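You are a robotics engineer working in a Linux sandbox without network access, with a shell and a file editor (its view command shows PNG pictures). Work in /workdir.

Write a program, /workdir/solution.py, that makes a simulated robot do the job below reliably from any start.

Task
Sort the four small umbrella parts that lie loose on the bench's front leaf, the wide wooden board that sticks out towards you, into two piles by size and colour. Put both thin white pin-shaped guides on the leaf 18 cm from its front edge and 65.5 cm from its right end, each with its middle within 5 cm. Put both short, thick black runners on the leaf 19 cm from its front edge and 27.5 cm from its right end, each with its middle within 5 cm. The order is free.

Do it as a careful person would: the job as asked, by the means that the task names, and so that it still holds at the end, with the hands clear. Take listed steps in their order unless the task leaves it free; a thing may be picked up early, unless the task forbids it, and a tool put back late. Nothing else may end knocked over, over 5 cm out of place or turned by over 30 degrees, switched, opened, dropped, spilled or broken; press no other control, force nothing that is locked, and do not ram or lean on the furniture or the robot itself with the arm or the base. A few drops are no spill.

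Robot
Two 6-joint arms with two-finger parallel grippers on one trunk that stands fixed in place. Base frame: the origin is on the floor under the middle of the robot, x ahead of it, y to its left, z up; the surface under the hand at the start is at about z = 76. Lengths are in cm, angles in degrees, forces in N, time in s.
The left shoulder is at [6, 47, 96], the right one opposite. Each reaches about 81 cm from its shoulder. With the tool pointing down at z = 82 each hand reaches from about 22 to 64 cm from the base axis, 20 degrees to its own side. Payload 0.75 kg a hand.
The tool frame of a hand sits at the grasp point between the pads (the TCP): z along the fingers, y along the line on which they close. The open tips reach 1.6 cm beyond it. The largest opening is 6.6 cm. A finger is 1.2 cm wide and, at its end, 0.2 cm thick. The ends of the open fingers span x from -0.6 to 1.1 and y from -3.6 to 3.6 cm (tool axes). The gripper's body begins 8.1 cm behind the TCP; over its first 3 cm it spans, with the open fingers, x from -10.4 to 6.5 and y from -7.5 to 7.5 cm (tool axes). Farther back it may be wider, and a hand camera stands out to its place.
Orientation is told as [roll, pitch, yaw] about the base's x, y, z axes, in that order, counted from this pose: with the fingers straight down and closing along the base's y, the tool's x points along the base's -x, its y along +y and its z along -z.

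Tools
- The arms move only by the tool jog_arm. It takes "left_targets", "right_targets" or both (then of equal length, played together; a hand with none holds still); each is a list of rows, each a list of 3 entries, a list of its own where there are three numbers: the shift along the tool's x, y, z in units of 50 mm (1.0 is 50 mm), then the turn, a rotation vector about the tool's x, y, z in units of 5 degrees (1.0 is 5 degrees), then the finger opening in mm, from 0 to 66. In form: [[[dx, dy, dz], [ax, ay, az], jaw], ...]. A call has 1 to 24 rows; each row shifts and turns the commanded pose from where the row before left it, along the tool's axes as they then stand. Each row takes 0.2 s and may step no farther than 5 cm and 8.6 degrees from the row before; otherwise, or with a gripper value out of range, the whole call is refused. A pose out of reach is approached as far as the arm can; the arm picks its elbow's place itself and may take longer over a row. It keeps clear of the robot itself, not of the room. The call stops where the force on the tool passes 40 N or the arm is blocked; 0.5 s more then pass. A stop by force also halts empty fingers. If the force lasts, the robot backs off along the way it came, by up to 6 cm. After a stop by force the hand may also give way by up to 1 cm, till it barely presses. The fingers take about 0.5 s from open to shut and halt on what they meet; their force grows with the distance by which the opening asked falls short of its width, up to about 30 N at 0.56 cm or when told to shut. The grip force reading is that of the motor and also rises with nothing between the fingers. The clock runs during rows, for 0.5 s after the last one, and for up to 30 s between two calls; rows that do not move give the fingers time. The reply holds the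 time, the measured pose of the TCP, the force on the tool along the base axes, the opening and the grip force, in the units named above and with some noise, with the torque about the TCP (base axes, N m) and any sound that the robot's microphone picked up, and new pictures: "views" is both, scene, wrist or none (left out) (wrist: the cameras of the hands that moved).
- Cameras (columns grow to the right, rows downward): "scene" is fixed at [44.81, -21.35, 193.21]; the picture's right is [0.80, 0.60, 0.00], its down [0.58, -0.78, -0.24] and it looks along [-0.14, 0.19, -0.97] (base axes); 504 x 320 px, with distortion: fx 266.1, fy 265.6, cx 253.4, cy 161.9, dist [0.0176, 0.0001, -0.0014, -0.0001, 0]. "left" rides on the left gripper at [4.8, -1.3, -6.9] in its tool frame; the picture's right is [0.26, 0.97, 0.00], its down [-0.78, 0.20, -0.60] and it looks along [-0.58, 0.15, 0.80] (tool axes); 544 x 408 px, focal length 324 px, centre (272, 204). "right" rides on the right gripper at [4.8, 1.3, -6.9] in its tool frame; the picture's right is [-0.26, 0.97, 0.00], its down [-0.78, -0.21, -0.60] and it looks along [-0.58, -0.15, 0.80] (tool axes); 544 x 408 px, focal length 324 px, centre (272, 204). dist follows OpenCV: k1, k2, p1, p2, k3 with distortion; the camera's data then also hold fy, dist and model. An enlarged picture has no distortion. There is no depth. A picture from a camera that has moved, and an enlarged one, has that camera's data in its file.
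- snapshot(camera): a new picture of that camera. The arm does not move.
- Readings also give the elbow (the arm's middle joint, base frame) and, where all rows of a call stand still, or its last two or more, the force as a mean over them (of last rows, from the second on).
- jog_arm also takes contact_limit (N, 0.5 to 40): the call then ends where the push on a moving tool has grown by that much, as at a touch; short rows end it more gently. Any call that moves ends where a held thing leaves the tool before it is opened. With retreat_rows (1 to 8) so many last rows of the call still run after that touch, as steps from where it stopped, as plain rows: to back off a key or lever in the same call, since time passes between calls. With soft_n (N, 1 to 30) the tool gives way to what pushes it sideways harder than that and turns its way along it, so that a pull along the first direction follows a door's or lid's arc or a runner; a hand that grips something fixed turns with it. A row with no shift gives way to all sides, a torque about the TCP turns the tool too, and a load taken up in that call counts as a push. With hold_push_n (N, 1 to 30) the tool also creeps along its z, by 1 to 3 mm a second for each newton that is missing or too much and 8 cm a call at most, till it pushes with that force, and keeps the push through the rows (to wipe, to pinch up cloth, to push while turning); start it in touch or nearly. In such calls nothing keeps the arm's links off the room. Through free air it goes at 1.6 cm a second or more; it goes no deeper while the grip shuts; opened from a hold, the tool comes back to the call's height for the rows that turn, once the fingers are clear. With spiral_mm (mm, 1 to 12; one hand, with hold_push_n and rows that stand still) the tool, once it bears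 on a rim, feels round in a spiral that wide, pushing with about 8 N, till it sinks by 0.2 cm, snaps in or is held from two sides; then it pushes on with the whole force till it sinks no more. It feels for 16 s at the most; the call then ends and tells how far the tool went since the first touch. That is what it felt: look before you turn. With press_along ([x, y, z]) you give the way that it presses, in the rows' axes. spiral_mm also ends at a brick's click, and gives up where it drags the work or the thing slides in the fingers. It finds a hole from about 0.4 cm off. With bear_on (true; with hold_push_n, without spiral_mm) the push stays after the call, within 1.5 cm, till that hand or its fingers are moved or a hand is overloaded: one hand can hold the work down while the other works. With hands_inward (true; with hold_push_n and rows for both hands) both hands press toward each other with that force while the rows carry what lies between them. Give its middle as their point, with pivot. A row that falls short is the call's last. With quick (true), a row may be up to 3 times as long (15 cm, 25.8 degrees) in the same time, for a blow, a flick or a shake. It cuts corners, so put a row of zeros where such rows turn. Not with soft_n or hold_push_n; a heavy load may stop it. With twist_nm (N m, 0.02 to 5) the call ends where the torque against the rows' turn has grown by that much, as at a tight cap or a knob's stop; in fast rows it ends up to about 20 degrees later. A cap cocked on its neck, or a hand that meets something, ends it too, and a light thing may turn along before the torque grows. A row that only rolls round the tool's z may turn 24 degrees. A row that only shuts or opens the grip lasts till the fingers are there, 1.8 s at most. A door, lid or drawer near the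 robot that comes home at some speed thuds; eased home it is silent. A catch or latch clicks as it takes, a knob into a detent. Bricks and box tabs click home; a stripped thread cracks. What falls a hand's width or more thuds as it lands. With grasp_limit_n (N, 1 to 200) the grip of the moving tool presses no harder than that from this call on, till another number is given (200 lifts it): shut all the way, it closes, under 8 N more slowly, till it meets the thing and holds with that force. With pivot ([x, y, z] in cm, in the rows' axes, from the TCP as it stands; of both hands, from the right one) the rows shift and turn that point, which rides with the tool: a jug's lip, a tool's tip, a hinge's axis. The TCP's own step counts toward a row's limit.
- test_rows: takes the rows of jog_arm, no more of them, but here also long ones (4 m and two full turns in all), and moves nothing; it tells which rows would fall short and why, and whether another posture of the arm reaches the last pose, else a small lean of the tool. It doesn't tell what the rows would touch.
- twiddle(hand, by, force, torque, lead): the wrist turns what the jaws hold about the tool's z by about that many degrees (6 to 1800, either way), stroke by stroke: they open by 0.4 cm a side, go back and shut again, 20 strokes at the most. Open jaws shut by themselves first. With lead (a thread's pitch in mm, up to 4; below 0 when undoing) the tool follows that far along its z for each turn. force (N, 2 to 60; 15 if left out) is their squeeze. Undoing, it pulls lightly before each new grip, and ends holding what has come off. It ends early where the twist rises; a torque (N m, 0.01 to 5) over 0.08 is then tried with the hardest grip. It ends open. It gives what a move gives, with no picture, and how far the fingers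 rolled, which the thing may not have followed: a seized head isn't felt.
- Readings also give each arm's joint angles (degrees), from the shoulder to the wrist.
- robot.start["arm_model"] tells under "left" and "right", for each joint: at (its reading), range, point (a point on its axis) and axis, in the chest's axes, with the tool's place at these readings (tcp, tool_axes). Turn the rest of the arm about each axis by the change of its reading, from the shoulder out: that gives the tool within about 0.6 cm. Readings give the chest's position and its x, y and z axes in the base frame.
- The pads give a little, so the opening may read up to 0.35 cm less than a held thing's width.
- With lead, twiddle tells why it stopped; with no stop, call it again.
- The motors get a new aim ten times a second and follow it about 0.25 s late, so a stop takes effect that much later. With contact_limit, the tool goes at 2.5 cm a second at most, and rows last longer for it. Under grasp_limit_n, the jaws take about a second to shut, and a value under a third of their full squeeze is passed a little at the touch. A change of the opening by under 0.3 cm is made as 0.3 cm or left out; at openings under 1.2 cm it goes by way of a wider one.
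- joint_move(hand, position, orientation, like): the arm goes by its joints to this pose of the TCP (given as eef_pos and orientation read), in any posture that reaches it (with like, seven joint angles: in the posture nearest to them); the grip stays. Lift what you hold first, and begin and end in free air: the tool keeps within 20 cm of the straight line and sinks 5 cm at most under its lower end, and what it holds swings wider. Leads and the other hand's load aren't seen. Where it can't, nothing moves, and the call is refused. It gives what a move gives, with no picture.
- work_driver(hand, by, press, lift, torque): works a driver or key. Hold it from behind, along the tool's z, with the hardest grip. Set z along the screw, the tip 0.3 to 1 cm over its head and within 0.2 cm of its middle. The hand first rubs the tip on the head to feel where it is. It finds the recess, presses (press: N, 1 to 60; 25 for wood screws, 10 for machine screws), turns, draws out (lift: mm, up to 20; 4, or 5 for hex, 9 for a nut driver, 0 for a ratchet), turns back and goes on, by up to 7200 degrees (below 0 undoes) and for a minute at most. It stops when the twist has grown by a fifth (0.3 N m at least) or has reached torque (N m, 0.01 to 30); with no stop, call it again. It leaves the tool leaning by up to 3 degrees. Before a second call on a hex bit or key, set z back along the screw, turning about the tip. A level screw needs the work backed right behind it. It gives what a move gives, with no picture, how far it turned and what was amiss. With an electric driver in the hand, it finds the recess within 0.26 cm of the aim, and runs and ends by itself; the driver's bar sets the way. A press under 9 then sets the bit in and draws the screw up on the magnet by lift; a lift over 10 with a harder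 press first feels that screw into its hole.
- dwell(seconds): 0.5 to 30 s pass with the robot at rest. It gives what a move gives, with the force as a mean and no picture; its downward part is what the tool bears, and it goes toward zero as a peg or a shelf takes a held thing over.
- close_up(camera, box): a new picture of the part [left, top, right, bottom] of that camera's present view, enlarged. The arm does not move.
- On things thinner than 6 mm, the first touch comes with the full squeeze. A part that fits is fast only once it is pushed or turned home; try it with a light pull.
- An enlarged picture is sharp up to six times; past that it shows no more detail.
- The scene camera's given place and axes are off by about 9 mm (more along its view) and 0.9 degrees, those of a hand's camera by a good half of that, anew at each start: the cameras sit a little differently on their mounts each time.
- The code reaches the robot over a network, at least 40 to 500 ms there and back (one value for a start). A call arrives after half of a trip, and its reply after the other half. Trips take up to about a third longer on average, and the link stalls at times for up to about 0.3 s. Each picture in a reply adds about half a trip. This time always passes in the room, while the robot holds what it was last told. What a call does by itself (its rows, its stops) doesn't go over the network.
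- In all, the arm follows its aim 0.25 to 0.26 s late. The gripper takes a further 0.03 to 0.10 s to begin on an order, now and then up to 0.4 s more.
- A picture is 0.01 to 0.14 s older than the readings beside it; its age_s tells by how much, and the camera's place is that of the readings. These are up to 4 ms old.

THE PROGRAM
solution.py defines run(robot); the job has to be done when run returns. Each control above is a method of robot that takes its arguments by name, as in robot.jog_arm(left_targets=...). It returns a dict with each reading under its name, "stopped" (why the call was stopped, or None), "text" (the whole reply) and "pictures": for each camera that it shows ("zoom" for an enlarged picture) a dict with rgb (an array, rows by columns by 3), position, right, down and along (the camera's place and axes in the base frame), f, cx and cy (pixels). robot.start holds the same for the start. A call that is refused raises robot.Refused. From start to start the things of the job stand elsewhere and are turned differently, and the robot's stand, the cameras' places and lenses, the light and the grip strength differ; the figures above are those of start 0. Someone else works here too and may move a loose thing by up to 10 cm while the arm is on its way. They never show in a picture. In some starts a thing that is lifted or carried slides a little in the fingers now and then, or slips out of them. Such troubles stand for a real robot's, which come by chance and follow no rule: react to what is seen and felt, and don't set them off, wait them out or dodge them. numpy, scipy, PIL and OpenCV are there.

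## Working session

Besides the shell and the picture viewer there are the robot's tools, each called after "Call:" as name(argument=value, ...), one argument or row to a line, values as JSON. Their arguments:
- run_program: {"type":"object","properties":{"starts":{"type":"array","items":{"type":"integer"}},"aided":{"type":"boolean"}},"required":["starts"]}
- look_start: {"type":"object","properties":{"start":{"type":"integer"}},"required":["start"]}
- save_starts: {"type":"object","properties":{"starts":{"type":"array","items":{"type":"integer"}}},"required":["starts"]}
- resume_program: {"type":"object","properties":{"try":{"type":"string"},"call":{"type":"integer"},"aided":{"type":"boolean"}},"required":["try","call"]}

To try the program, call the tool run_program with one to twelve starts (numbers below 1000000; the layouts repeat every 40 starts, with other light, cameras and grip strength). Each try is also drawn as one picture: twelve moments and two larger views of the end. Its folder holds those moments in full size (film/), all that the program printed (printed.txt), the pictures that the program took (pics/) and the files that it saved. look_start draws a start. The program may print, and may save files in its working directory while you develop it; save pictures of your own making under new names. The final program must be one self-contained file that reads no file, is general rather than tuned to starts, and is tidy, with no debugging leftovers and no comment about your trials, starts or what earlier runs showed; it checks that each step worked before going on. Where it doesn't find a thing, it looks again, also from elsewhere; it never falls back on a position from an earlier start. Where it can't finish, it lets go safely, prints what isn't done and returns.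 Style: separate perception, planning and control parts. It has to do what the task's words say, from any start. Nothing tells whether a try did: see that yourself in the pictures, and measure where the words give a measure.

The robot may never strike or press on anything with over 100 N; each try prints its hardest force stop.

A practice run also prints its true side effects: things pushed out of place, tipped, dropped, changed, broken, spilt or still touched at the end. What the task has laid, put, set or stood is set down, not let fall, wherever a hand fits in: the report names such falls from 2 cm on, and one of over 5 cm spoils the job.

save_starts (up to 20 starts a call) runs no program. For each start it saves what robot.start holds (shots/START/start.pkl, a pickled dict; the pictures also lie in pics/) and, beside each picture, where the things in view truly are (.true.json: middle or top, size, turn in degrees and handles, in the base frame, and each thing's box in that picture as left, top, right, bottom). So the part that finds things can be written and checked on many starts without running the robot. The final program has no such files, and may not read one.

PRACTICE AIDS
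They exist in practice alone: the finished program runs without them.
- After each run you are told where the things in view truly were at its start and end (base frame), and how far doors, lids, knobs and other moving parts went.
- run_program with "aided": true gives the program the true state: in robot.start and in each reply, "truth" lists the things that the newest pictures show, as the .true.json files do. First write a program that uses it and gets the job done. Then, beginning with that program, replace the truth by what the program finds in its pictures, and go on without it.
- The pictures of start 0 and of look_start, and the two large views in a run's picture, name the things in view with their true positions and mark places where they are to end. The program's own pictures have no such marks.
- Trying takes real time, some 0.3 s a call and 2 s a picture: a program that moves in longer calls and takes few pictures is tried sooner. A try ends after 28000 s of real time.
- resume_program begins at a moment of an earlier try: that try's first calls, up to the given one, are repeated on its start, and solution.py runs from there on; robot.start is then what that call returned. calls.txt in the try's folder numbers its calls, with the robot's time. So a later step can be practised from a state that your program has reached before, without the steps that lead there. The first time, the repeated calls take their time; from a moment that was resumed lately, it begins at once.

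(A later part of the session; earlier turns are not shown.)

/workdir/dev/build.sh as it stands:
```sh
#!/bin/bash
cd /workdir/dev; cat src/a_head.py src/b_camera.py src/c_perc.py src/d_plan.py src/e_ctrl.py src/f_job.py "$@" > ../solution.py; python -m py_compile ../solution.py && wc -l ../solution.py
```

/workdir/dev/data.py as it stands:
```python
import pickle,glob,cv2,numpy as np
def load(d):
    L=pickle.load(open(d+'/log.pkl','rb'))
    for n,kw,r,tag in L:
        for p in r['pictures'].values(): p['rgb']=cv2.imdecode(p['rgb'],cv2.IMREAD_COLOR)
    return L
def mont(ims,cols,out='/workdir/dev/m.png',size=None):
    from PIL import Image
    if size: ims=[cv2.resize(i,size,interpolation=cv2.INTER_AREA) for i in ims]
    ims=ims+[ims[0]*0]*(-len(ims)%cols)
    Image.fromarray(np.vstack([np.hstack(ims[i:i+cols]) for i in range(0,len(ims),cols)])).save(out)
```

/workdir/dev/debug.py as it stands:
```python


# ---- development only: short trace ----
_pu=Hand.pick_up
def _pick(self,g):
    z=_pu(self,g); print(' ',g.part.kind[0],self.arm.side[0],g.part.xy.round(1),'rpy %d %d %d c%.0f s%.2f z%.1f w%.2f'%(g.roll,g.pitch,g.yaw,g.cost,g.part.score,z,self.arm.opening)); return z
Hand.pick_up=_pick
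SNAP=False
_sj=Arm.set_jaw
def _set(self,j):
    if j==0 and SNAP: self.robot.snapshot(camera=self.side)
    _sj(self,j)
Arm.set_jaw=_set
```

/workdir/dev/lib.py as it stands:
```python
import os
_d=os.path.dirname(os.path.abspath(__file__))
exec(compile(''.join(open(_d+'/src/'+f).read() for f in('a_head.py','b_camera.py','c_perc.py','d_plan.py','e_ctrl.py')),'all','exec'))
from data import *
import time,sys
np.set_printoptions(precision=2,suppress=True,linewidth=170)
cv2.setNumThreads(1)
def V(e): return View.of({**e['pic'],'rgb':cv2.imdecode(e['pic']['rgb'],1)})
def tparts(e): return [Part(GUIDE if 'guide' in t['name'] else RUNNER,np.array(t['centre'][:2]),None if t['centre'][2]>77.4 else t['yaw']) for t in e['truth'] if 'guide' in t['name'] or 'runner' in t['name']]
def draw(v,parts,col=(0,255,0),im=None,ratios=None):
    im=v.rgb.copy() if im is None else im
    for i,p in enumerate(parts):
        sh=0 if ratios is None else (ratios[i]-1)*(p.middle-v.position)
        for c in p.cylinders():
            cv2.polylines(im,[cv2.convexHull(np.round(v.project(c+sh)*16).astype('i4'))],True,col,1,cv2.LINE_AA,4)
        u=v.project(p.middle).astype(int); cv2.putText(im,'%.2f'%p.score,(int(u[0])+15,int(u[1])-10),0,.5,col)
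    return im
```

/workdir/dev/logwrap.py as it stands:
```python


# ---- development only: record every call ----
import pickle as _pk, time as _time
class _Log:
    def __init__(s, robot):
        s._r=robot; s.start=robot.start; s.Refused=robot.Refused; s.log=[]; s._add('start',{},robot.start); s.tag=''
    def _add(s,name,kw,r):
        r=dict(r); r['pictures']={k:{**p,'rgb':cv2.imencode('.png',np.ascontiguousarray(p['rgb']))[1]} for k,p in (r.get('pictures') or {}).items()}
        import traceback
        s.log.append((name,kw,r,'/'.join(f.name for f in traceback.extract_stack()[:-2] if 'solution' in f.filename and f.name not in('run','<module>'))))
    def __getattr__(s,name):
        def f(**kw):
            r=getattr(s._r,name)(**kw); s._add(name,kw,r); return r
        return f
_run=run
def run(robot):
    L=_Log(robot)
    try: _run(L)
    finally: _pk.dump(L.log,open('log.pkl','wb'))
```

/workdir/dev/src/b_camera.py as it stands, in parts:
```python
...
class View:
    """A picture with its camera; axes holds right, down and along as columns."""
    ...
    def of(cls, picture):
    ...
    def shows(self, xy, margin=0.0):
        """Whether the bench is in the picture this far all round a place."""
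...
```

Call:
run_program(
  starts=[18,7,10],
)

```text
start 18: the program ran to its end; ended at 219 s after 88 calls; force stops 0; side effects: none; picture: runs/008_start18/film.png
truly, at the start (base frame, cm): white spring guide middle [44.3, 6.7, 76.4], turned -113.0 degrees; bench front leaf top [40.0, 18.0, 76.0], turned -90.0 degrees; black runner middle [46.9, -2.5, 77.6], turned 29.0 degrees; white spring guide middle [34.4, 6.5, 76.4], turned 94.0 degrees; black runner middle [28.1, -4.2, 77.6], turned 76.0 degrees; umbrella shaft middle [61.1, -10.0, 77.8], turned -78.0 degrees; umbrella shaft middle [58.9, -6.5, 76.7], turned -80.0 degrees; umbrella shaft middle [62.9, -11.2, 77.9], turned -80.0 degrees; umbrella shaft middle [61.4, -10.0, 76.7], turned -81.0 degrees; umbrella shaft middle [63.8, -13.7, 76.7], turned -80.0 degrees; umbrella shaft middle [64.7, -10.0, 78.7], turned -81.0 degrees; umbrella shaft middle [64.3, -10.8, 77.5], turned -80.0 degrees; umbrella shaft middle [66.4, -15.1, 77.9], turned -81.0 degrees; umbrella shaft middle [66.7, -10.2, 79.1], turned -80.0 degrees; umbrella shaft middle [65.4, -11.4, 76.7], turned -80.0 degrees; umbrella shaft middle [67.5, -15.2, 76.7], turned -80.0 degrees
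truly, at the end (base frame, cm): white spring guide middle [45.5, 21.9, 76.4], turned -54.0 degrees; bench front leaf top [40.0, 18.0, 76.0], turned -90.0 degrees; black runner middle [44.8, -18.8, 77.6], turned 30.0 degrees; white spring guide middle [42.9, 19.9, 76.4], turned 124.0 degrees; black runner middle [46.8, -15.8, 77.6], turned 75.0 degrees; spring coil middle [63.5, -51.7, 77.0], slid to -0.0 (shut 0.0, open -5.5); spring coil middle [63.9, -61.8, 77.5], slid to -0.0 (shut 0.0, open -5.5); spring coil middle [63.4, -63.2, 77.0], slid to -0.0 (shut 0.0, open -5.5); spring coil middle [63.9, -50.2, 77.5], slid to -0.0 (shut 0.0, open -5.5); spring coil middle [67.0, -61.5, 78.8], slid to 0.0 (shut 0.0, open -5.5); spring coil middle [67.0, -49.9, 78.9], slid to 0.0 (shut 0.0, open -5.5)
truly, parts that move: spring coil slides from 0 (shut) to -55 (open) mm: -0 at the start, -0 to -0 on the way, 0 at the end
  r r [47.1 -3.2] rpy 0 -16 36 c16 s0.97 z0.2 w1.98
  r r [28.3 -4.8] rpy 0 0 42 c1 s0.99 z0.0 w1.98
  g l [44.4  6.9] rpy 4 0 -118 c13 s0.79 z0.1 w0.38
  g l [34.7  6.9] rpy 0 0 -90 c4 s0.78 z-0.1 w0.38
Done: a guide is 1.7 cm from its place.
Done: a guide is 1.6 cm from its place.
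Done: a runner is 1.7 cm from its place.
Done: a runner is 2.0 cm from its place.

start 7: the program ran to its end; ended at 196 s after 87 calls; force stops 0; side effects: none; picture: runs/008_start7/film.png
truly, at the start (base frame, cm): white spring guide middle [46.8, 2.8, 76.4], turned 62.0 degrees; bench front leaf top [40.0, 13.0, 76.0], turned -90.0 degrees; black runner middle [49.2, -4.9, 77.6], turned -5.0 degrees; white spring guide middle [42.3, 5.1, 76.4], turned 67.0 degrees; black runner middle [41.6, -7.7, 77.6], turned 71.0 degrees; umbrella shaft middle [58.9, -11.5, 76.7], turned -80.0 degrees; umbrella shaft middle [61.1, -15.0, 77.8], turned -78.0 degrees; umbrella shaft middle [61.4, -15.0, 76.7], turned -81.0 degrees; umbrella shaft middle [62.9, -16.2, 77.9], turned -80.0 degrees; umbrella shaft middle [64.7, -15.0, 78.7], turned -81.0 degrees; umbrella shaft middle [64.3, -15.8, 77.5], turned -80.0 degrees; umbrella shaft middle [63.8, -18.7, 76.7], turned -80.0 degrees; umbrella shaft middle [66.7, -15.2, 79.1], turned -80.0 degrees; umbrella shaft middle [66.4, -20.1, 77.9], turned -81.0 degrees; umbrella shaft middle [65.4, -16.4, 76.7], turned -80.0 degrees; umbrella shaft middle [67.2, -16.7, 77.8], turned -81.0 degrees
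truly, at the end (base frame, cm): white spring guide middle [42.3, 13.3, 76.4], turned 138.0 degrees; bench front leaf top [40.0, 13.0, 76.0], turned -90.0 degrees; black runner middle [45.5, -21.1, 77.6], turned 40.0 degrees; black runner middle [45.5, -24.3, 77.6], turned 71.0 degrees; spring coil middle [63.5, -56.7, 77.0], slid to -0.0 (shut 0.0, open -5.5); spring coil middle [63.9, -55.2, 77.5], slid to -0.0 (shut 0.0, open -5.5); spring coil middle [63.9, -66.8, 77.5], slid to -0.0 (shut 0.0, open -5.5); spring coil middle [63.4, -68.2, 77.0], slid to -0.0 (shut 0.0, open -5.5); spring coil middle [67.0, -54.9, 78.9], slid to 0.0 (shut 0.0, open -5.5)
truly, parts that move: spring coil slides from 0 (shut) to -55 (open) mm: -0 at the start, -0 to -0 on the way, 0 at the end
  r r [41.7 -7.9] rpy 0 0 27 c0 s1.00 z-0.2 w1.97
  r r [49.2 -5. ] rpy 0 -20 34 c17 s0.99 z0.1 w2.02
  g l [42.2  4.9] rpy 0 -4 -110 c11 s0.90 z0.3 w0.38
  g l [46.7  2.4] rpy 8 -12 -115 c39 s0.86 z0.5 w0.48
Done: a guide is 1.5 cm from its place.
Done: a guide is 2.4 cm from its place.
Done: a runner is 1.5 cm from its place.
Done: a runner is 2.0 cm from its place.

start 10: the program ran to its end; ended at 188 s after 84 calls; force stops 0; side effects: none; picture: runs/008_start10/film.png
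truly, at the start (base frame, cm): white spring guide middle [47.0, 8.2, 76.4], turned -97.0 degrees; bench front leaf top [45.0, 18.0, 76.0], turned -90.0 degrees; black runner middle [54.8, -0.8, 77.6], turned -143.0 degrees; white spring guide middle [38.0, 7.8, 76.4], turned 138.0 degrees; black runner middle [35.7, 2.0, 77.6], turned -173.0 degrees; umbrella shaft middle [63.9, -6.5, 76.7], turned -80.0 degrees; umbrella shaft middle [66.1, -10.0, 77.8], turned -78.0 degrees
truly, at the end (base frame, cm): white spring guide middle [49.5, 22.0, 76.4], turned -37.0 degrees; bench front leaf top [45.0, 18.0, 76.0], turned -90.0 degrees; black runner middle [50.2, -19.9, 77.6], turned -143.0 degrees; white spring guide middle [48.0, 19.1, 76.4], turned 138.0 degrees; black runner middle [50.9, -16.2, 77.6], turned -141.0 degrees
  r r [54.  -0.6] rpy 0 -36 44 c46 s0.95 z0.1 w1.96
  r r [35.6  1.9] rpy 0 -8 38 c9 s0.99 z0.2 w1.96
  g l [46.8  7.9] rpy 0 -8 -94 c13 s0.91 z0.2 w0.38
  g l [38.4  7.4] rpy 0 0 -38 c1 s0.86 z0.2 w0.38
Done: a guide is 1.9 cm from its place.
Done: a guide is 1.5 cm from its place.
Done: a runner is 1.4 cm from its place.
Done: a runner is 2.5 cm from its place.
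```

```bash
cd /workdir/dev && cat > snaps.py <<'E'
from data import *
import sys
ims=[]
for d in sys.argv[1:]:
    L=load(d); F=[]
    for n,kw,r,tag in L:
        if n=='snapshot' and kw['camera']!='scene': ims.append(r['pictures'][kw['camera']]['rgb'][30:330,72:472])
        if n=='jog_arm':
            s='left' if 'left_targets' in kw else 'right'; F.append((round(float(np.linalg.norm(r[s+'_force']))),tag.split('/')[-3]+'/'+tag.split('/')[-2]))
    print(d,sorted(F)[::-1][:4],sum(n=='close_up' for n,*_ in L))
mont(ims,4)
E
python snaps.py ../runs/008_start{18,7,10}
```

```text
../runs/008_start18 [(24, 'move_exactly/move'), (23, 'move_exactly/move'), (22, 'look/move'), (22, 'look/move')] 13
../runs/008_start7 [(30, 'pick_up/lower'), (28, 'move_exactly/move'), (27, 'move_exactly/move'), (27, 'look/move')] 10
../runs/008_start10 [(27, 'pick_up/lower'), (26, 'move_exactly/move'), (25, 'pick_up/lower'), (25, 'move_exactly/move')] 13
```

View /workdir/dev/m.png

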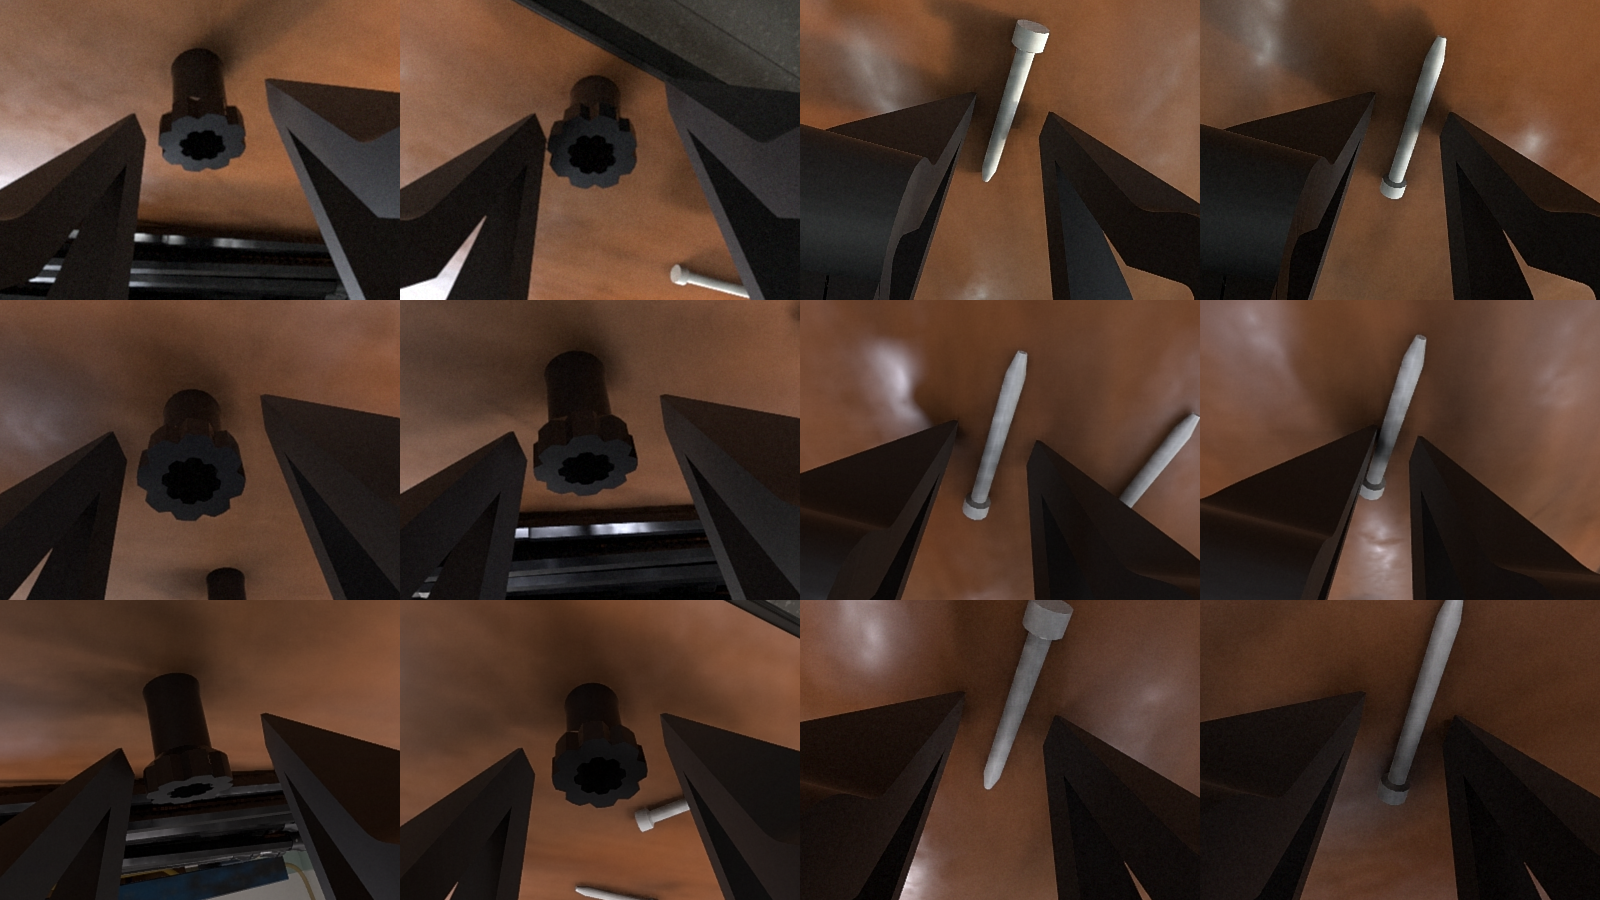

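View /workdir/runs/008_start7/film.png

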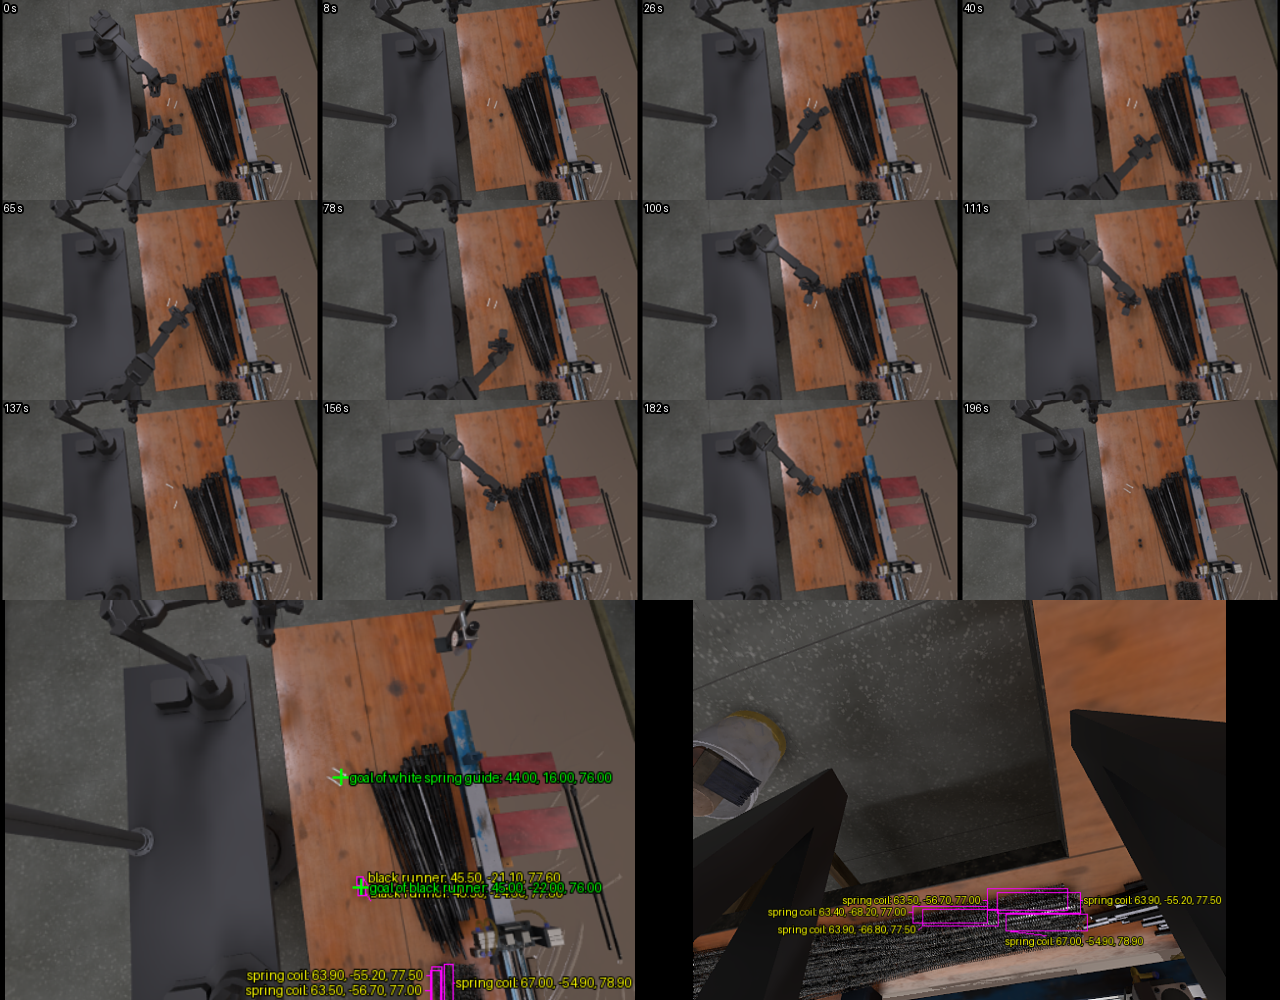

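Call:
save_starts(
  starts=[40,41,42,43,44,45,46,47,48,49,50,51,52,53,54,55,56,57,58,59],
)

```text
shots/40: start.pkl, pics/000_scene.true.json, pics/000_right.true.json, pics/000_left.true.json
shots/41: start.pkl, pics/000_scene.true.json, pics/000_right.true.json, pics/000_left.true.json
shots/42: start.pkl, pics/000_scene.true.json, pics/000_right.true.json, pics/000_left.true.json
shots/43: start.pkl, pics/000_scene.true.json, pics/000_right.true.json, pics/000_left.true.json
shots/44: start.pkl, pics/000_scene.true.json, pics/000_right.true.json, pics/000_left.true.json
shots/45: start.pkl, pics/000_scene.true.json, pics/000_right.true.json, pics/000_left.true.json
shots/46: start.pkl, pics/000_scene.true.json, pics/000_right.true.json, pics/000_left.true.json
shots/47: start.pkl, pics/000_scene.true.json, pics/000_right.true.json, pics/000_left.true.json
shots/48: start.pkl, pics/000_scene.true.json, pics/000_right.true.json, pics/000_left.true.json
shots/49: start.pkl, pics/000_scene.true.json, pics/000_right.true.json, pics/000_left.true.json
shots/50: start.pkl, pics/000_scene.true.json, pics/000_right.true.json, pics/000_left.true.json
shots/51: start.pkl, pics/000_scene.true.json, pics/000_right.true.json, pics/000_left.true.json
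shots/52: start.pkl, pics/000_scene.true.json, pics/000_right.true.json, pics/000_left.true.json
shots/53: start.pkl, pics/000_scene.true.json, pics/000_right.true.json, pics/000_left.true.json
shots/54: start.pkl, pics/000_scene.true.json, pics/000_right.true.json, pics/000_left.true.json
shots/55: start.pkl, pics/000_scene.true.json, pics/000_right.true.json, pics/000_left.true.json
shots/56: start.pkl, pics/000_scene.true.json, pics/000_right.true.json, pics/000_left.true.json
shots/57: start.pkl, pics/000_scene.true.json, pics/000_right.true.json, pics/000_left.true.json
shots/58: start.pkl, pics/000_scene.true.json, pics/000_right.true.json, pics/000_left.true.json
shots/59: start.pkl, pics/000_scene.true.json, pics/000_right.true.json, pics/000_left.true.json
```

Call:
save_starts(
  starts=[80,81,82,83,84,85,86,87,88,89,90,91,92,93,94,95,96,97,98,99],
)

```text
shots/80: start.pkl, pics/000_scene.true.json, pics/000_right.true.json, pics/000_left.true.json
shots/81: start.pkl, pics/000_scene.true.json, pics/000_right.true.json, pics/000_left.true.json
shots/82: start.pkl, pics/000_scene.true.json, pics/000_right.true.json, pics/000_left.true.json
shots/83: start.pkl, pics/000_scene.true.json, pics/000_right.true.json, pics/000_left.true.json
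shots/84: start.pkl, pics/000_scene.true.json, pics/000_right.true.json, pics/000_left.true.json
shots/85: start.pkl, pics/000_scene.true.json, pics/000_right.true.json, pics/000_left.true.json
shots/86: start.pkl, pics/000_scene.true.json, pics/000_right.true.json, pics/000_left.true.json
shots/87: start.pkl, pics/000_scene.true.json, pics/000_right.true.json, pics/000_left.true.json
shots/88: start.pkl, pics/000_scene.true.json, pics/000_right.true.json, pics/000_left.true.json
shots/89: start.pkl, pics/000_scene.true.json, pics/000_right.true.json, pics/000_left.true.json
shots/90: start.pkl, pics/000_scene.true.json, pics/000_right.true.json, pics/000_left.true.json
shots/91: start.pkl, pics/000_scene.true.json, pics/000_right.true.json, pics/000_left.true.json
shots/92: start.pkl, pics/000_scene.true.json, pics/000_right.true.json, pics/000_left.true.json
shots/93: start.pkl, pics/000_scene.true.json, pics/000_right.true.json, pics/000_left.true.json
shots/94: start.pkl, pics/000_scene.true.json, pics/000_right.true.json, pics/000_left.true.json
shots/95: start.pkl, pics/000_scene.true.json, pics/000_right.true.json, pics/000_left.true.json
shots/96: start.pkl, pics/000_scene.true.json, pics/000_right.true.json, pics/000_left.true.json
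shots/97: start.pkl, pics/000_scene.true.json, pics/000_right.true.json, pics/000_left.true.json
shots/98: start.pkl, pics/000_scene.true.json, pics/000_right.true.json, pics/000_left.true.json
shots/99: start.pkl, pics/000_scene.true.json, pics/000_right.true.json, pics/000_left.true.json
```

```bash
cd /workdir/dev && cat > ev9.py <<'E'
from lib import *
import json
rows=[]
for d in sorted(glob.glob('../shots/*'),key=lambda d:(int(d[9:])%40,int(d[9:]))):
    S=pickle.load(open(d+'/start.pkl','rb')); v=View.of(S['pictures']['scene'])
    T=[t for f in glob.glob(d+'/pics/*.true.json') for t in (lambda j:j if isinstance(j,list) else [x for vv in j.values() if isinstance(vv,list) for x in vv])(json.load(open(f)))]
    top=[t['top'] for t in T if isinstance(t,dict) and 'leaf' in t['name']][0]
    c=np.array([top[0]-14,top[1]-62.5])
    def margin(p): return max([m for m in np.arange(0,40,1.) if v.shows(p,m)]+[-1])
    end=sum(v.shows(c+[x,0],2.5) for x in range(2,25))
    print(d[9:],v.position.round(0),'end',end,'m',int(margin(c+[2,0])),int(margin(c+[25,0])),'piles',int(margin(c+[18,65.5])),int(margin(c+[19,27.5])),end=' | ' if int(d[9:])<80 else '\n')
E
python ev9.py
```

```text
0 [ 45. -21. 193.] end 23 m 22 8 piles 39 34 | 40 [ 79.  25. 226.] end 23 m 39 29 piles 34 39 | 80 [ 17.  15. 233.] end 23 m 28 31 piles 39 39
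1 [-14.  -2. 229.] end 23 m 36 31 piles 39 39 | 41 [ 60.   9. 194.] end 23 m 10 11 piles 34 24 | 81 [ -8.  20. 232.] end 23 m 29 32 piles 39 39
2 [ 69.  22. 193.] end 23 m 21 12 piles 24 29 | 42 [ 51.   3. 197.] end 23 m 25 15 piles 39 29 | 82 [ 68.  20. 194.] end 23 m 19 12 piles 25 28
3 [ 11.  10. 199.] end 23 m 27 28 piles 39 39 | 43 [ -7.  26. 196.] end 23 m 7 14 piles 39 39 | 83 [ 54.  11. 232.] end 23 m 31 26 piles 39 39
4 [ 65.  34. 192.] end 23 m 32 16 piles 24 39 | 44 [ 55.  39. 194.] end 23 m 21 35 piles 39 39 | 84 [  6.  -2. 197.] end 23 m 8 5 piles 35 33
5 [ 59.   9. 234.] end 23 m 35 21 piles 39 39 | 45 [ 65.  19. 196.] end 23 m 19 12 piles 19 22 | 85 [ 12.  -3. 197.] end 23 m 18 16 piles 36 39
6 [ 63.  44. 191.] end 23 m 24 37 piles 37 39 | 46 [ 62. -16. 191.] end 23 m 25 7 piles 39 30 | 86 [ 55.  -8. 231.] end 23 m 25 9 piles 39 33
7 [ 33. -18. 194.] end 23 m 4 7 piles 39 33 | 47 [ 61.  32. 230.] end 23 m 30 37 piles 39 39 | 87 [ 57.   7. 197.] end 23 m 9 13 piles 39 29
8 [ 71.  20. 191.] end 23 m 20 11 piles 26 29 | 48 [ 47.  16. 197.] end 23 m 10 10 piles 34 30 | 88 [ 49. -16. 228.] end 23 m 24 9 piles 39 33
9 [ 61.  20. 196.] end 23 m 24 12 piles 20 30 | 49 [ 49. -11. 196.] end 23 m 29 9 piles 39 29 | 89 [ 59. -16. 193.] end 23 m 25 8 piles 39 30
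10 [ 42.  14. 200.] end 23 m 18 18 piles 39 39 | 50 [ 52.  34. 198.] end 23 m 16 28 piles 39 39 | 90 [ 49.  -9. 196.] end 23 m 28 10 piles 39 32
11 [ 60.  -5. 229.] end 23 m 35 14 piles 39 35 | 51 [  7.   4. 195.] end 23 m 28 29 piles 39 39 | 91 [-23.  38. 222.] end 23 m 27 39 piles 39 39
12 [ 56.  17. 197.] end 23 m 23 12 piles 19 27 | 52 [ 70.  31. 229.] end 23 m 39 32 piles 34 39 | 92 [ 74. -17. 225.] end 23 m 30 12 piles 39 33
13 [-15.  22. 190.] end 23 m 4 11 piles 39 36 | 53 [ -9.  19. 230.] end 23 m 27 31 piles 39 39 | 93 [  2.  36. 195.] end 23 m 21 12 piles 39 32
14 [ 41.  35. 233.] end 23 m 6 16 piles 39 39 | 54 [ 58.   4. 194.] end 23 m 11 9 piles 39 27 | 94 [ 70.   9. 190.] end 23 m 10 9 piles 31 25
15 [ 41.   9. 233.] end 23 m 38 30 piles 39 39 | 55 [ -8.  32. 191.] end 23 m 8 19 piles 39 39 | 95 [ 15.  -4. 231.] end 23 m 9 26 piles 39 39
16 [ 54.  -4. 196.] end 23 m 26 8 piles 39 30 | 56 [ 77.  14. 190.] end 23 m 18 11 piles 26 27 | 96 [ 53.  34. 231.] end 23 m 11 24 piles 39 39
17 [ 76.  24. 190.] end 23 m 25 12 piles 24 34 | 57 [ 48.  17. 198.] end 23 m 24 13 piles 27 39 | 97 [ 78.  -4. 226.] end 23 m 30 25 piles 39 39
18 [ 44.  10. 200.] end 23 m 34 11 piles 34 24 | 58 [-12.  22. 194.] end 23 m 4 9 piles 39 35 | 98 [ 65.   1. 193.] end 23 m 18 12 piles 39 30
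19 [ 71.  51. 224.] end 23 m 28 39 piles 39 39 | 59 [ 31. -13. 196.] end 7 m -1 5 piles 39 29 | 99 [ 48.   1. 197.] end 23 m 26 19 piles 39 31
```

```bash
cd /workdir/dev && sed -i "s/^    print(d\[9:\].*/    print(d[9:],sum(v.shows(c+[0,y],1.5) for y in range(0,125)),end=' | ')/" ev9.py && python ev9.py; ./build.sh debug.py logwrap.py
cat > res.py <<'E'
from lib import *
for d in sys.argv[1:]:
    L=pickle.load(open(d+'/log.pkl','rb')); F=[]
    for n,kw,r,tag in L:
        if n=='jog_arm':
            s='left' if 'left_targets' in kw else 'right'; F.append((round(float(np.linalg.norm(r[s+'_force']))),tag.split('/')[-3]+'/'+tag.split('/')[-2]))
    print(d,sorted(F)[::-1][:2],sum(n=='close_up' for n,*_ in L))
E
```

```text
0 125 | 40 125 | 80 125 | 1 125 | 41 125 | 81 125 | 2 125 | 42 125 | 82 125 | 3 125 | 43 125 | 83 125 | 4 125 | 44 125 | 84 125 | 5 125 | 45 125 | 85 125 | 6 125 | 46 125 | 86 125 | 7 125 | 47 125 | 87 125 | 8 125 | 48 125 | 88 125 | 9 125 | 49 125 | 89 125 | 10 125 | 50 125 | 90 125 | 11 125 | 51 115 | 91 125 | 12 125 | 52 125 | 92 125 | 13 125 | 53 125 | 93 125 | 14 125 | 54 125 | 94 125 | 15 125 | 55 125 | 95 125 | 16 125 | 56 125 | 96 125 | 17 125 | 57 125 | 97 125 | 18 125 | 58 125 | 98 125 | 19 125 | 59 117 | 99 125 | 1388 ../solution.py
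```

Call:
run_program(
  starts=[59,58,91,0,14,16],
)

```text
start 59: the program ran to its end; ended at 297 s after 242 calls; force stops 0; side effects: none; picture: runs/011_start59/film.png
truly, at the start (base frame, cm): white spring guide middle [47.1, 3.8, 76.4], turned -70.0 degrees; bench front leaf top [40.0, 13.0, 76.0], turned -90.0 degrees; black runner middle [50.4, -7.3, 77.6], turned -6.0 degrees; white spring guide middle [33.3, 4.6, 76.4], turned -43.0 degrees; black runner middle [42.6, -10.0, 77.6], turned 56.0 degrees; umbrella shaft middle [58.9, -11.5, 76.7], turned -80.0 degrees; umbrella shaft middle [61.1, -15.0, 77.8], turned -78.0 degrees; umbrella shaft middle [61.4, -15.0, 76.7], turned -81.0 degrees; umbrella shaft middle [62.9, -16.2, 77.9], turned -80.0 degrees; umbrella shaft middle [64.7, -15.0, 78.7], turned -81.0 degrees; umbrella shaft middle [64.3, -15.8, 77.5], turned -80.0 degrees; umbrella shaft middle [63.8, -18.7, 76.7], turned -80.0 degrees; umbrella shaft middle [66.7, -15.2, 79.1], turned -80.0 degrees; umbrella shaft middle [65.4, -16.4, 76.7], turned -80.0 degrees; umbrella shaft middle [66.4, -20.1, 77.9], turned -81.0 degrees; umbrella shaft middle [67.2, -16.7, 77.8], turned -81.0 degrees
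truly, at the end (base frame, cm): white spring guide middle [47.1, 3.8, 76.4], turned -70.0 degrees; bench front leaf top [40.0, 13.0, 76.0], turned -90.0 degrees; black runner middle [50.4, -7.3, 77.6], turned -6.0 degrees; white spring guide middle [33.3, 4.6, 76.4], turned -43.0 degrees; black runner middle [42.6, -10.0, 77.6], turned 56.0 degrees; spring coil middle [63.5, -56.7, 77.0], slid to -0.0 (shut 0.0, open -5.5); spring coil middle [63.9, -55.2, 77.5], slid to -0.0 (shut 0.0, open -5.5); spring coil middle [63.9, -66.8, 77.5], slid to -0.0 (shut 0.0, open -5.5); spring coil middle [63.4, -68.2, 77.0], slid to -0.0 (shut 0.0, open -5.5); spring coil middle [67.0, -54.9, 78.9], slid to 0.0 (shut 0.0, open -5.5)
truly, parts that move: spring coil slides from 0 (shut) to -55 (open) mm: -0 at the start, -0 to -0 on the way, 0 at the end
Looking again: the leaf's edges were not found.
Looking again: the leaf's edges were not found.
Looking again: the leaf's edges were not found.
Looking again: the leaf's edges were not found.
Looking again: the leaf's edges were not found.
Looking again: the leaf's edges were not found.
Looking again: the leaf's edges were not found.
Looking again: the leaf's edges were not found.
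Looking again: the leaf's edges were not found.
Looking again: the leaf's edges were not found.
Looking again: the leaf's edges were not found.
Looking again: the leaf's edges were not found.
Looking again: the leaf's edges were not found.
Looking again: the leaf's edges were not found.
Looking again: the leaf's edges were not found.
Looking again: the leaf's edges were not found.
Looking again: the leaf's edges were not found.
Looking again: the leaf's edges were not found.
Looking again: the leaf's edges were not found.
Looking again: the leaf's edges were not found.
Looking again: the leaf's edges were not found.
Looking again: the leaf's edges were not found.
Looking again: the leaf's edges were not found.
Looking again: the leaf's edges were not found.
Not done: the leaf was not found, so no part has been sorted.

start 58: the program ran to its end; ended at 183 s after 81 calls; force stops 0; side effects: none; picture: runs/011_start58/film.png
truly, at the start (base frame, cm): white spring guide middle [44.3, 6.7, 76.4], turned -113.0 degrees; bench front leaf top [40.0, 18.0, 76.0], turned -90.0 degrees; black runner middle [46.9, -2.5, 77.6], turned 29.0 degrees; white spring guide middle [34.4, 6.5, 76.4], turned 94.0 degrees; black runner middle [28.1, -4.2, 77.6], turned 76.0 degrees; umbrella shaft middle [58.9, -6.5, 76.7], turned -80.0 degrees; umbrella shaft middle [61.1, -10.0, 77.8], turned -78.0 degrees; umbrella shaft middle [61.4, -10.0, 76.7], turned -81.0 degrees; umbrella shaft middle [62.9, -11.2, 77.9], turned -80.0 degrees; umbrella shaft middle [64.7, -10.0, 78.7], turned -81.0 degrees; umbrella shaft middle [63.8, -13.7, 76.7], turned -80.0 degrees; umbrella shaft middle [64.3, -10.8, 77.5], turned -80.0 degrees; umbrella shaft middle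 [66.7, -10.2, 79.1], turned -80.0 degrees; umbrella shaft middle [66.4, -15.1, 77.9], turned -81.0 degrees; umbrella shaft middle [65.4, -11.4, 76.7], turned -80.0 degrees; umbrella shaft middle [67.2, -11.7, 77.8], turned -81.0 degrees
truly, at the end (base frame, cm): white spring guide middle [45.5, 21.8, 76.4], turned -53.0 degrees; bench front leaf top [40.0, 18.0, 76.0], turned -90.0 degrees; black runner middle [45.0, -19.0, 77.6], turned 31.0 degrees; white spring guide middle [43.0, 19.9, 76.4], turned 125.0 degrees; black runner middle [45.7, -15.7, 77.6], turned 89.0 degrees; spring coil middle [63.5, -51.7, 77.0], slid to -0.0 (shut 0.0, open -5.5); spring coil middle [63.9, -61.8, 77.5], slid to -0.0 (shut 0.0, open -5.5); spring coil middle [63.4, -63.2, 77.0], slid to -0.0 (shut 0.0, open -5.5); spring coil middle [63.9, -50.2, 77.5], slid to -0.0 (shut 0.0, open -5.5); spring coil middle [67.0, -61.5, 78.8], slid to 0.0 (shut 0.0, open -5.5); spring coil middle [67.0, -49.9, 78.9], slid to 0.0 (shut 0.0, open -5.5)
truly, parts that move: spring coil slides from 0 (shut) to -55 (open) mm: -0 at the start, -0 to -0 on the way, 0 at the end
  r r [47.1 -3.2] rpy 0 -16 36 c16 s1.00 z-0.0 w1.98
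  r r [28.4 -4.8] rpy 0 0 42 c1 s1.01 z-0.1 w1.98
  g l [44.5  7. ] rpy 4 0 -117 c13 s0.91 z0.0 w0.38
  g l [34.7  7. ] rpy 0 0 -89 c3 s0.90 z-0.1 w0.38
Done: a guide is 1.4 cm from its place.
Done: a guide is 1.7 cm from its place.
Done: a runner is 1.5 cm from its place.
Done: a runner is 1.8 cm from its place.

start 91: the program ran to its end; ended at 183 s after 79 calls; force stops 0; side effects: none; picture: runs/011_start91/film.png
truly, at the start (base frame, cm): white spring guide middle [39.1, 7.1, 76.4], turned -128.0 degrees; bench front leaf top [35.0, 18.0, 76.0], turned -90.0 degrees; black runner middle [42.6, -2.1, 77.6], turned -89.0 degrees; white spring guide middle [26.9, 8.1, 76.4], turned -94.0 degrees; black runner middle [38.9, -5.9, 77.6], turned -53.0 degrees; umbrella shaft middle [53.9, -6.5, 76.7], turned -80.0 degrees; umbrella shaft middle [56.1, -10.0, 77.8], turned -78.0 degrees; umbrella shaft middle [57.9, -11.2, 77.9], turned -80.0 degrees; umbrella shaft middle [56.4, -10.0, 76.7], turned -81.0 degrees; umbrella shaft middle [59.7, -10.0, 78.7], turned -81.0 degrees; umbrella shaft middle [58.8, -13.7, 76.7], turned -80.0 degrees; umbrella shaft middle [59.3, -10.8, 77.5], turned -80.0 degrees; umbrella shaft middle [61.4, -15.1, 77.9], turned -81.0 degrees; umbrella shaft middle [61.7, -10.2, 79.1], turned -80.0 degrees; umbrella shaft middle [60.4, -11.4, 76.7], turned -80.0 degrees; umbrella shaft middle [62.2, -11.7, 77.8], turned -81.0 degrees
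truly, at the end (base frame, cm): white spring guide middle [39.8, 21.7, 76.4], turned -53.0 degrees; bench front leaf top [35.0, 18.0, 76.0], turned -90.0 degrees; black runner middle [38.9, -16.3, 77.6], turned -153.0 degrees; white spring guide middle [36.9, 19.9, 76.4], turned -50.0 degrees; black runner middle [41.1, -19.0, 77.6], turned -52.0 degrees; spring coil middle [58.5, -51.7, 77.0], slid to -0.0 (shut 0.0, open -5.5); spring coil middle [58.9, -61.8, 77.5], slid to -0.0 (shut 0.0, open -5.5); spring coil middle [58.9, -50.2, 77.5], slid to -0.0 (shut 0.0, open -5.5); spring coil middle [58.4, -63.2, 77.0], slid to -0.0 (shut 0.0, open -5.5); spring coil middle [62.0, -61.5, 78.8], slid to 0.0 (shut 0.0, open -5.5); spring coil middle [62.0, -49.9, 78.9], slid to 0.0 (shut 0.0, open -5.5); spring coil middle [63.2, -50.2, 78.9], slid to 0.0 (shut 0.0, open -5.5); spring coil middle [58.5, -73.5, 77.5], slid to -0.0 (shut 0.0, open -5.5); spring coil middle [63.6, -61.7, 79.1], slid to 0.0 (shut 0.0, open -5.5); spring coil middle [58.0, -74.9, 77.0], slid to -0.0 (shut 0.0, open -5.5); spring coil middle [65.1, -51.7, 78.8], slid to 0.0 (shut 0.0, open -5.5)
truly, parts that move: spring coil slides from 0 (shut) to -55 (open) mm: -0 at the start, -0 to -0 on the way, 0 at the end
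  r r [38.9 -6.2] rpy 0 0 31 c0 s1.01 z-0.2 w1.97
  r r [42.6 -2.5] rpy 0 -12 30 c9 s1.00 z-0.1 w1.97
  g l [39.2  7.2] rpy 0 0 -129 c6 s0.89 z0.1 w0.38
  g l [27.1  8.3] rpy 0 0 -95 c4 s0.91 z0.0 w0.38
Done: a guide is 2.3 cm from its place.
Done: a guide is 1.2 cm from its place.
Done: a runner is 2.0 cm from its place.
Done: a runner is 1.5 cm from its place.

start 0: the program ran to its end; ended at 201 s after 81 calls; force stops 0; side effects: none; picture: runs/011_start0/film.png
truly, at the start (base frame, cm): white spring guide middle [37.7, 0.9, 76.4], turned 109.0 degrees; bench front leaf top [40.0, 13.0, 76.0], turned -90.0 degrees; black runner middle [46.9, -5.3, 77.6], turned -142.0 degrees; white spring guide middle [30.0, 1.6, 76.4], turned 17.0 degrees; black runner middle [41.5, -6.2, 77.6], turned 179.0 degrees; umbrella shaft middle [61.1, -15.0, 77.8], turned -78.0 degrees; umbrella shaft middle [58.9, -11.5, 76.7], turned -80.0 degrees; umbrella shaft middle [61.4, -15.0, 76.7], turned -81.0 degrees; umbrella shaft middle [62.9, -16.2, 77.9], turned -80.0 degrees; umbrella shaft middle [63.8, -18.7, 76.7], turned -80.0 degrees; umbrella shaft middle [64.7, -15.0, 78.7], turned -81.0 degrees; umbrella shaft middle [64.3, -15.8, 77.5], turned -80.0 degrees; umbrella shaft middle [66.4, -20.1, 77.9], turned -81.0 degrees; umbrella shaft middle [66.7, -15.2, 79.1], turned -80.0 degrees; umbrella shaft middle [65.4, -16.4, 76.7], turned -80.0 degrees; umbrella shaft middle [67.2, -16.7, 77.8], turned -81.0 degrees
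truly, at the end (base frame, cm): white spring guide middle [45.3, 17.6, 76.4], turned 155.0 degrees; bench front leaf top [40.0, 13.0, 76.0], turned -90.0 degrees; black runner middle [45.3, -19.7, 77.6], turned -98.0 degrees; white spring guide middle [43.7, 14.4, 76.4], turned -12.0 degrees; black runner middle [45.8, -23.7, 77.6], turned 180.0 degrees; spring coil middle [63.5, -56.7, 77.0], slid to -0.0 (shut 0.0, open -5.5); spring coil middle [63.9, -55.2, 77.5], slid to -0.0 (shut 0.0, open -5.5); spring coil middle [63.9, -66.8, 77.5], slid to -0.0 (shut 0.0, open -5.5); spring coil middle [63.4, -68.2, 77.0], slid to -0.0 (shut 0.0, open -5.5); spring coil middle [67.0, -54.9, 78.9], slid to 0.0 (shut 0.0, open -5.5)
truly, parts that move: spring coil slides from 0 (shut) to -55 (open) mm: -0 at the start, -0 to -0 on the way, 0 at the end
  r r [41.4 -5.9] rpy 0 -4 29 c2 s1.00 z-0.1 w1.97
  r r [46.8 -5. ] rpy 0 -12 35 c12 s1.01 z-0.0 w1.97
  g l [37.6  1.3] rpy 0 -4 -77 c7 s0.90 z-0.2 w0.37
  g l [30.  2.] rpy 0 0 11 c3 s0.93 z-0.1 w0.37
Done: a guide is 1.9 cm from its place.
Done: a guide is 1.6 cm from its place.
Done: a runner is 1.5 cm from its place.
Done: a runner is 2.6 cm from its place.

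start 14: the program ran to its end; ended at 239 s after 101 calls; force stops 0; side effects: none; picture: runs/011_start14/film.png
truly, at the start (base frame, cm): white spring guide middle [42.4, 7.2, 76.4], turned 4.0 degrees; bench front leaf top [35.0, 18.0, 76.0], turned -90.0 degrees; black runner middle [45.0, -6.8, 77.6], turned -133.0 degrees; white spring guide middle [30.3, 6.4, 76.4], turned -63.0 degrees; black runner middle [32.8, -9.2, 77.6], turned -144.0 degrees; umbrella shaft middle [56.1, -10.0, 77.8], turned -78.0 degrees; umbrella shaft middle [53.9, -6.5, 76.7], turned -80.0 degrees; umbrella shaft middle [57.9, -11.2, 77.9], turned -80.0 degrees; umbrella shaft middle [56.4, -10.0, 76.7], turned -81.0 degrees; umbrella shaft middle [59.7, -10.0, 78.7], turned -81.0 degrees; umbrella shaft middle [59.3, -10.8, 77.5], turned -80.0 degrees; umbrella shaft middle [58.8, -13.7, 76.7], turned -80.0 degrees; umbrella shaft middle [61.7, -10.2, 79.1], turned -80.0 degrees; umbrella shaft middle [61.4, -15.1, 77.9], turned -81.0 degrees; umbrella shaft middle [60.4, -11.4, 76.7], turned -80.0 degrees; umbrella shaft middle [62.2, -11.7, 77.8], turned -81.0 degrees
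truly, at the end (base frame, cm): bench front leaf top [35.0, 18.0, 76.0], turned -90.0 degrees; black runner middle [39.0, -15.3, 77.6], turned 170.0 degrees; white spring guide middle [38.3, 19.1, 76.4], turned -32.0 degrees; black runner middle [41.3, -18.4, 77.6], turned -144.0 degrees; spring coil middle [58.5, -51.7, 77.0], slid to -0.0 (shut 0.0, open -5.5); spring coil middle [58.9, -61.8, 77.5], slid to -0.0 (shut 0.0, open -5.5); spring coil middle [58.9, -50.2, 77.5], slid to -0.0 (shut 0.0, open -5.5); spring coil middle [58.4, -63.2, 77.0], slid to -0.0 (shut 0.0, open -5.5); spring coil middle [62.0, -61.5, 78.8], slid to 0.0 (shut 0.0, open -5.5); spring coil middle [62.0, -49.9, 78.9], slid to 0.0 (shut 0.0, open -5.5); spring coil middle [63.2, -50.2, 78.9], slid to 0.0 (shut 0.0, open -5.5); spring coil middle [58.5, -73.5, 77.5], slid to -0.0 (shut 0.0, open -5.5); spring coil middle [63.6, -61.7, 79.1], slid to 0.0 (shut 0.0, open -5.5); spring coil middle [58.0, -74.9, 77.0], slid to -0.0 (shut 0.0, open -5.5); spring coil middle [65.1, -51.7, 78.8], slid to 0.0 (shut 0.0, open -5.5); spring coil middle [61.7, -73.2, 78.8], slid to 0.0 (shut 0.0, open -5.5)
truly, parts that move: spring coil slides from 0 (shut) to -55 (open) mm: -0 at the start, -0 to -0 on the way, 0 at the end
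  r r [32.6 -9. ] rpy 0 0 34 c0 s1.00 z-0.2 w1.98
  r r [44.9 -6.7] rpy 0 -8 25 c5 s0.99 z0.1 w1.98
  g l [42.2  6.4] rpy 0 -4 4 c5 s0.92 z0.4 w0.36
Looking again: the left arm stopped (stopped in row 8 (left hand): the held thing left the tool; the commanded pose is now the measured one).
Looking again: things are not where they were seen.
  g l [42.6 12.9] rpy 0 -16 -31 c2 s0.90 z0.5 w0.36
  g l [29.9  5.4] rpy 0 0 -62 c2 s0.92 z0.1 w0.36
Done: a guide is 1.6 cm from its place.
Done: a guide is 2.0 cm from its place.
Done: a runner is 2.0 cm from its place.
Done: a runner is 1.8 cm from its place.

start 16: the program ran to its end; ended at 200 s after 79 calls; force stops 0; side effects: none; picture: runs/011_start16/film.png
truly, at the start (base frame, cm): white spring guide middle [44.8, 4.9, 76.4], turned 68.0 degrees; bench front leaf top [40.0, 13.0, 76.0], turned -90.0 degrees; black runner middle [48.0, -8.9, 77.6], turned 95.0 degrees; white spring guide middle [35.9, 5.8, 76.4], turned -89.0 degrees; black runner middle [41.8, -9.5, 77.6], turned 168.0 degrees; umbrella shaft middle [58.9, -11.5, 76.7], turned -80.0 degrees; umbrella shaft middle [61.1, -15.0, 77.8], turned -78.0 degrees; umbrella shaft middle [61.4, -15.0, 76.7], turned -81.0 degrees; umbrella shaft middle [62.9, -16.2, 77.9], turned -80.0 degrees; umbrella shaft middle [64.7, -15.0, 78.7], turned -81.0 degrees; umbrella shaft middle [64.3, -15.8, 77.5], turned -80.0 degrees; umbrella shaft middle [63.8, -18.7, 76.7], turned -80.0 degrees; umbrella shaft middle [66.7, -15.2, 79.1], turned -80.0 degrees; umbrella shaft middle [65.4, -16.4, 76.7], turned -80.0 degrees; umbrella shaft middle [66.4, -20.1, 77.9], turned -81.0 degrees; umbrella shaft middle [67.2, -16.7, 77.8], turned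 -81.0 degrees
truly, at the end (base frame, cm): white spring guide middle [45.3, 16.5, 76.4], turned 113.0 degrees; bench front leaf top [40.0, 13.0, 76.0], turned -90.0 degrees; black runner middle [44.8, -21.2, 77.6], turned 138.0 degrees; white spring guide middle [42.4, 15.4, 76.4], turned -75.0 degrees; black runner middle [45.3, -24.3, 77.6], turned 167.0 degrees; spring coil middle [63.5, -56.7, 77.0], slid to -0.0 (shut 0.0, open -5.5); spring coil middle [63.9, -55.2, 77.5], slid to -0.0 (shut 0.0, open -5.5); spring coil middle [63.9, -66.8, 77.5], slid to -0.0 (shut 0.0, open -5.5); spring coil middle [63.4, -68.2, 77.0], slid to -0.0 (shut 0.0, open -5.5); spring coil middle [67.0, -54.9, 78.9], slid to 0.0 (shut 0.0, open -5.5)
truly, parts that move: spring coil slides from 0 (shut) to -55 (open) mm: 0 at the start, 0 to 0 on the way, 0 at the end
  r r [41.6 -9.1] rpy 0 0 26 c0 s0.98 z-0.1 w1.98
  r r [47.9 -8.6] rpy 0 -8 32 c7 s0.96 z-0.2 w1.98
  g l [45.1  5.8] rpy 4 -4 -105 c17 s0.86 z0.3 w0.36
  g l [36.2  6.8] rpy 0 0 -82 c3 s0.87 z0.3 w0.36
Done: a guide is 1.7 cm from its place.
Done: a guide is 1.9 cm from its place.
Done: a runner is 1.4 cm from its place.
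Done: a runner is 1.7 cm from its place.
```

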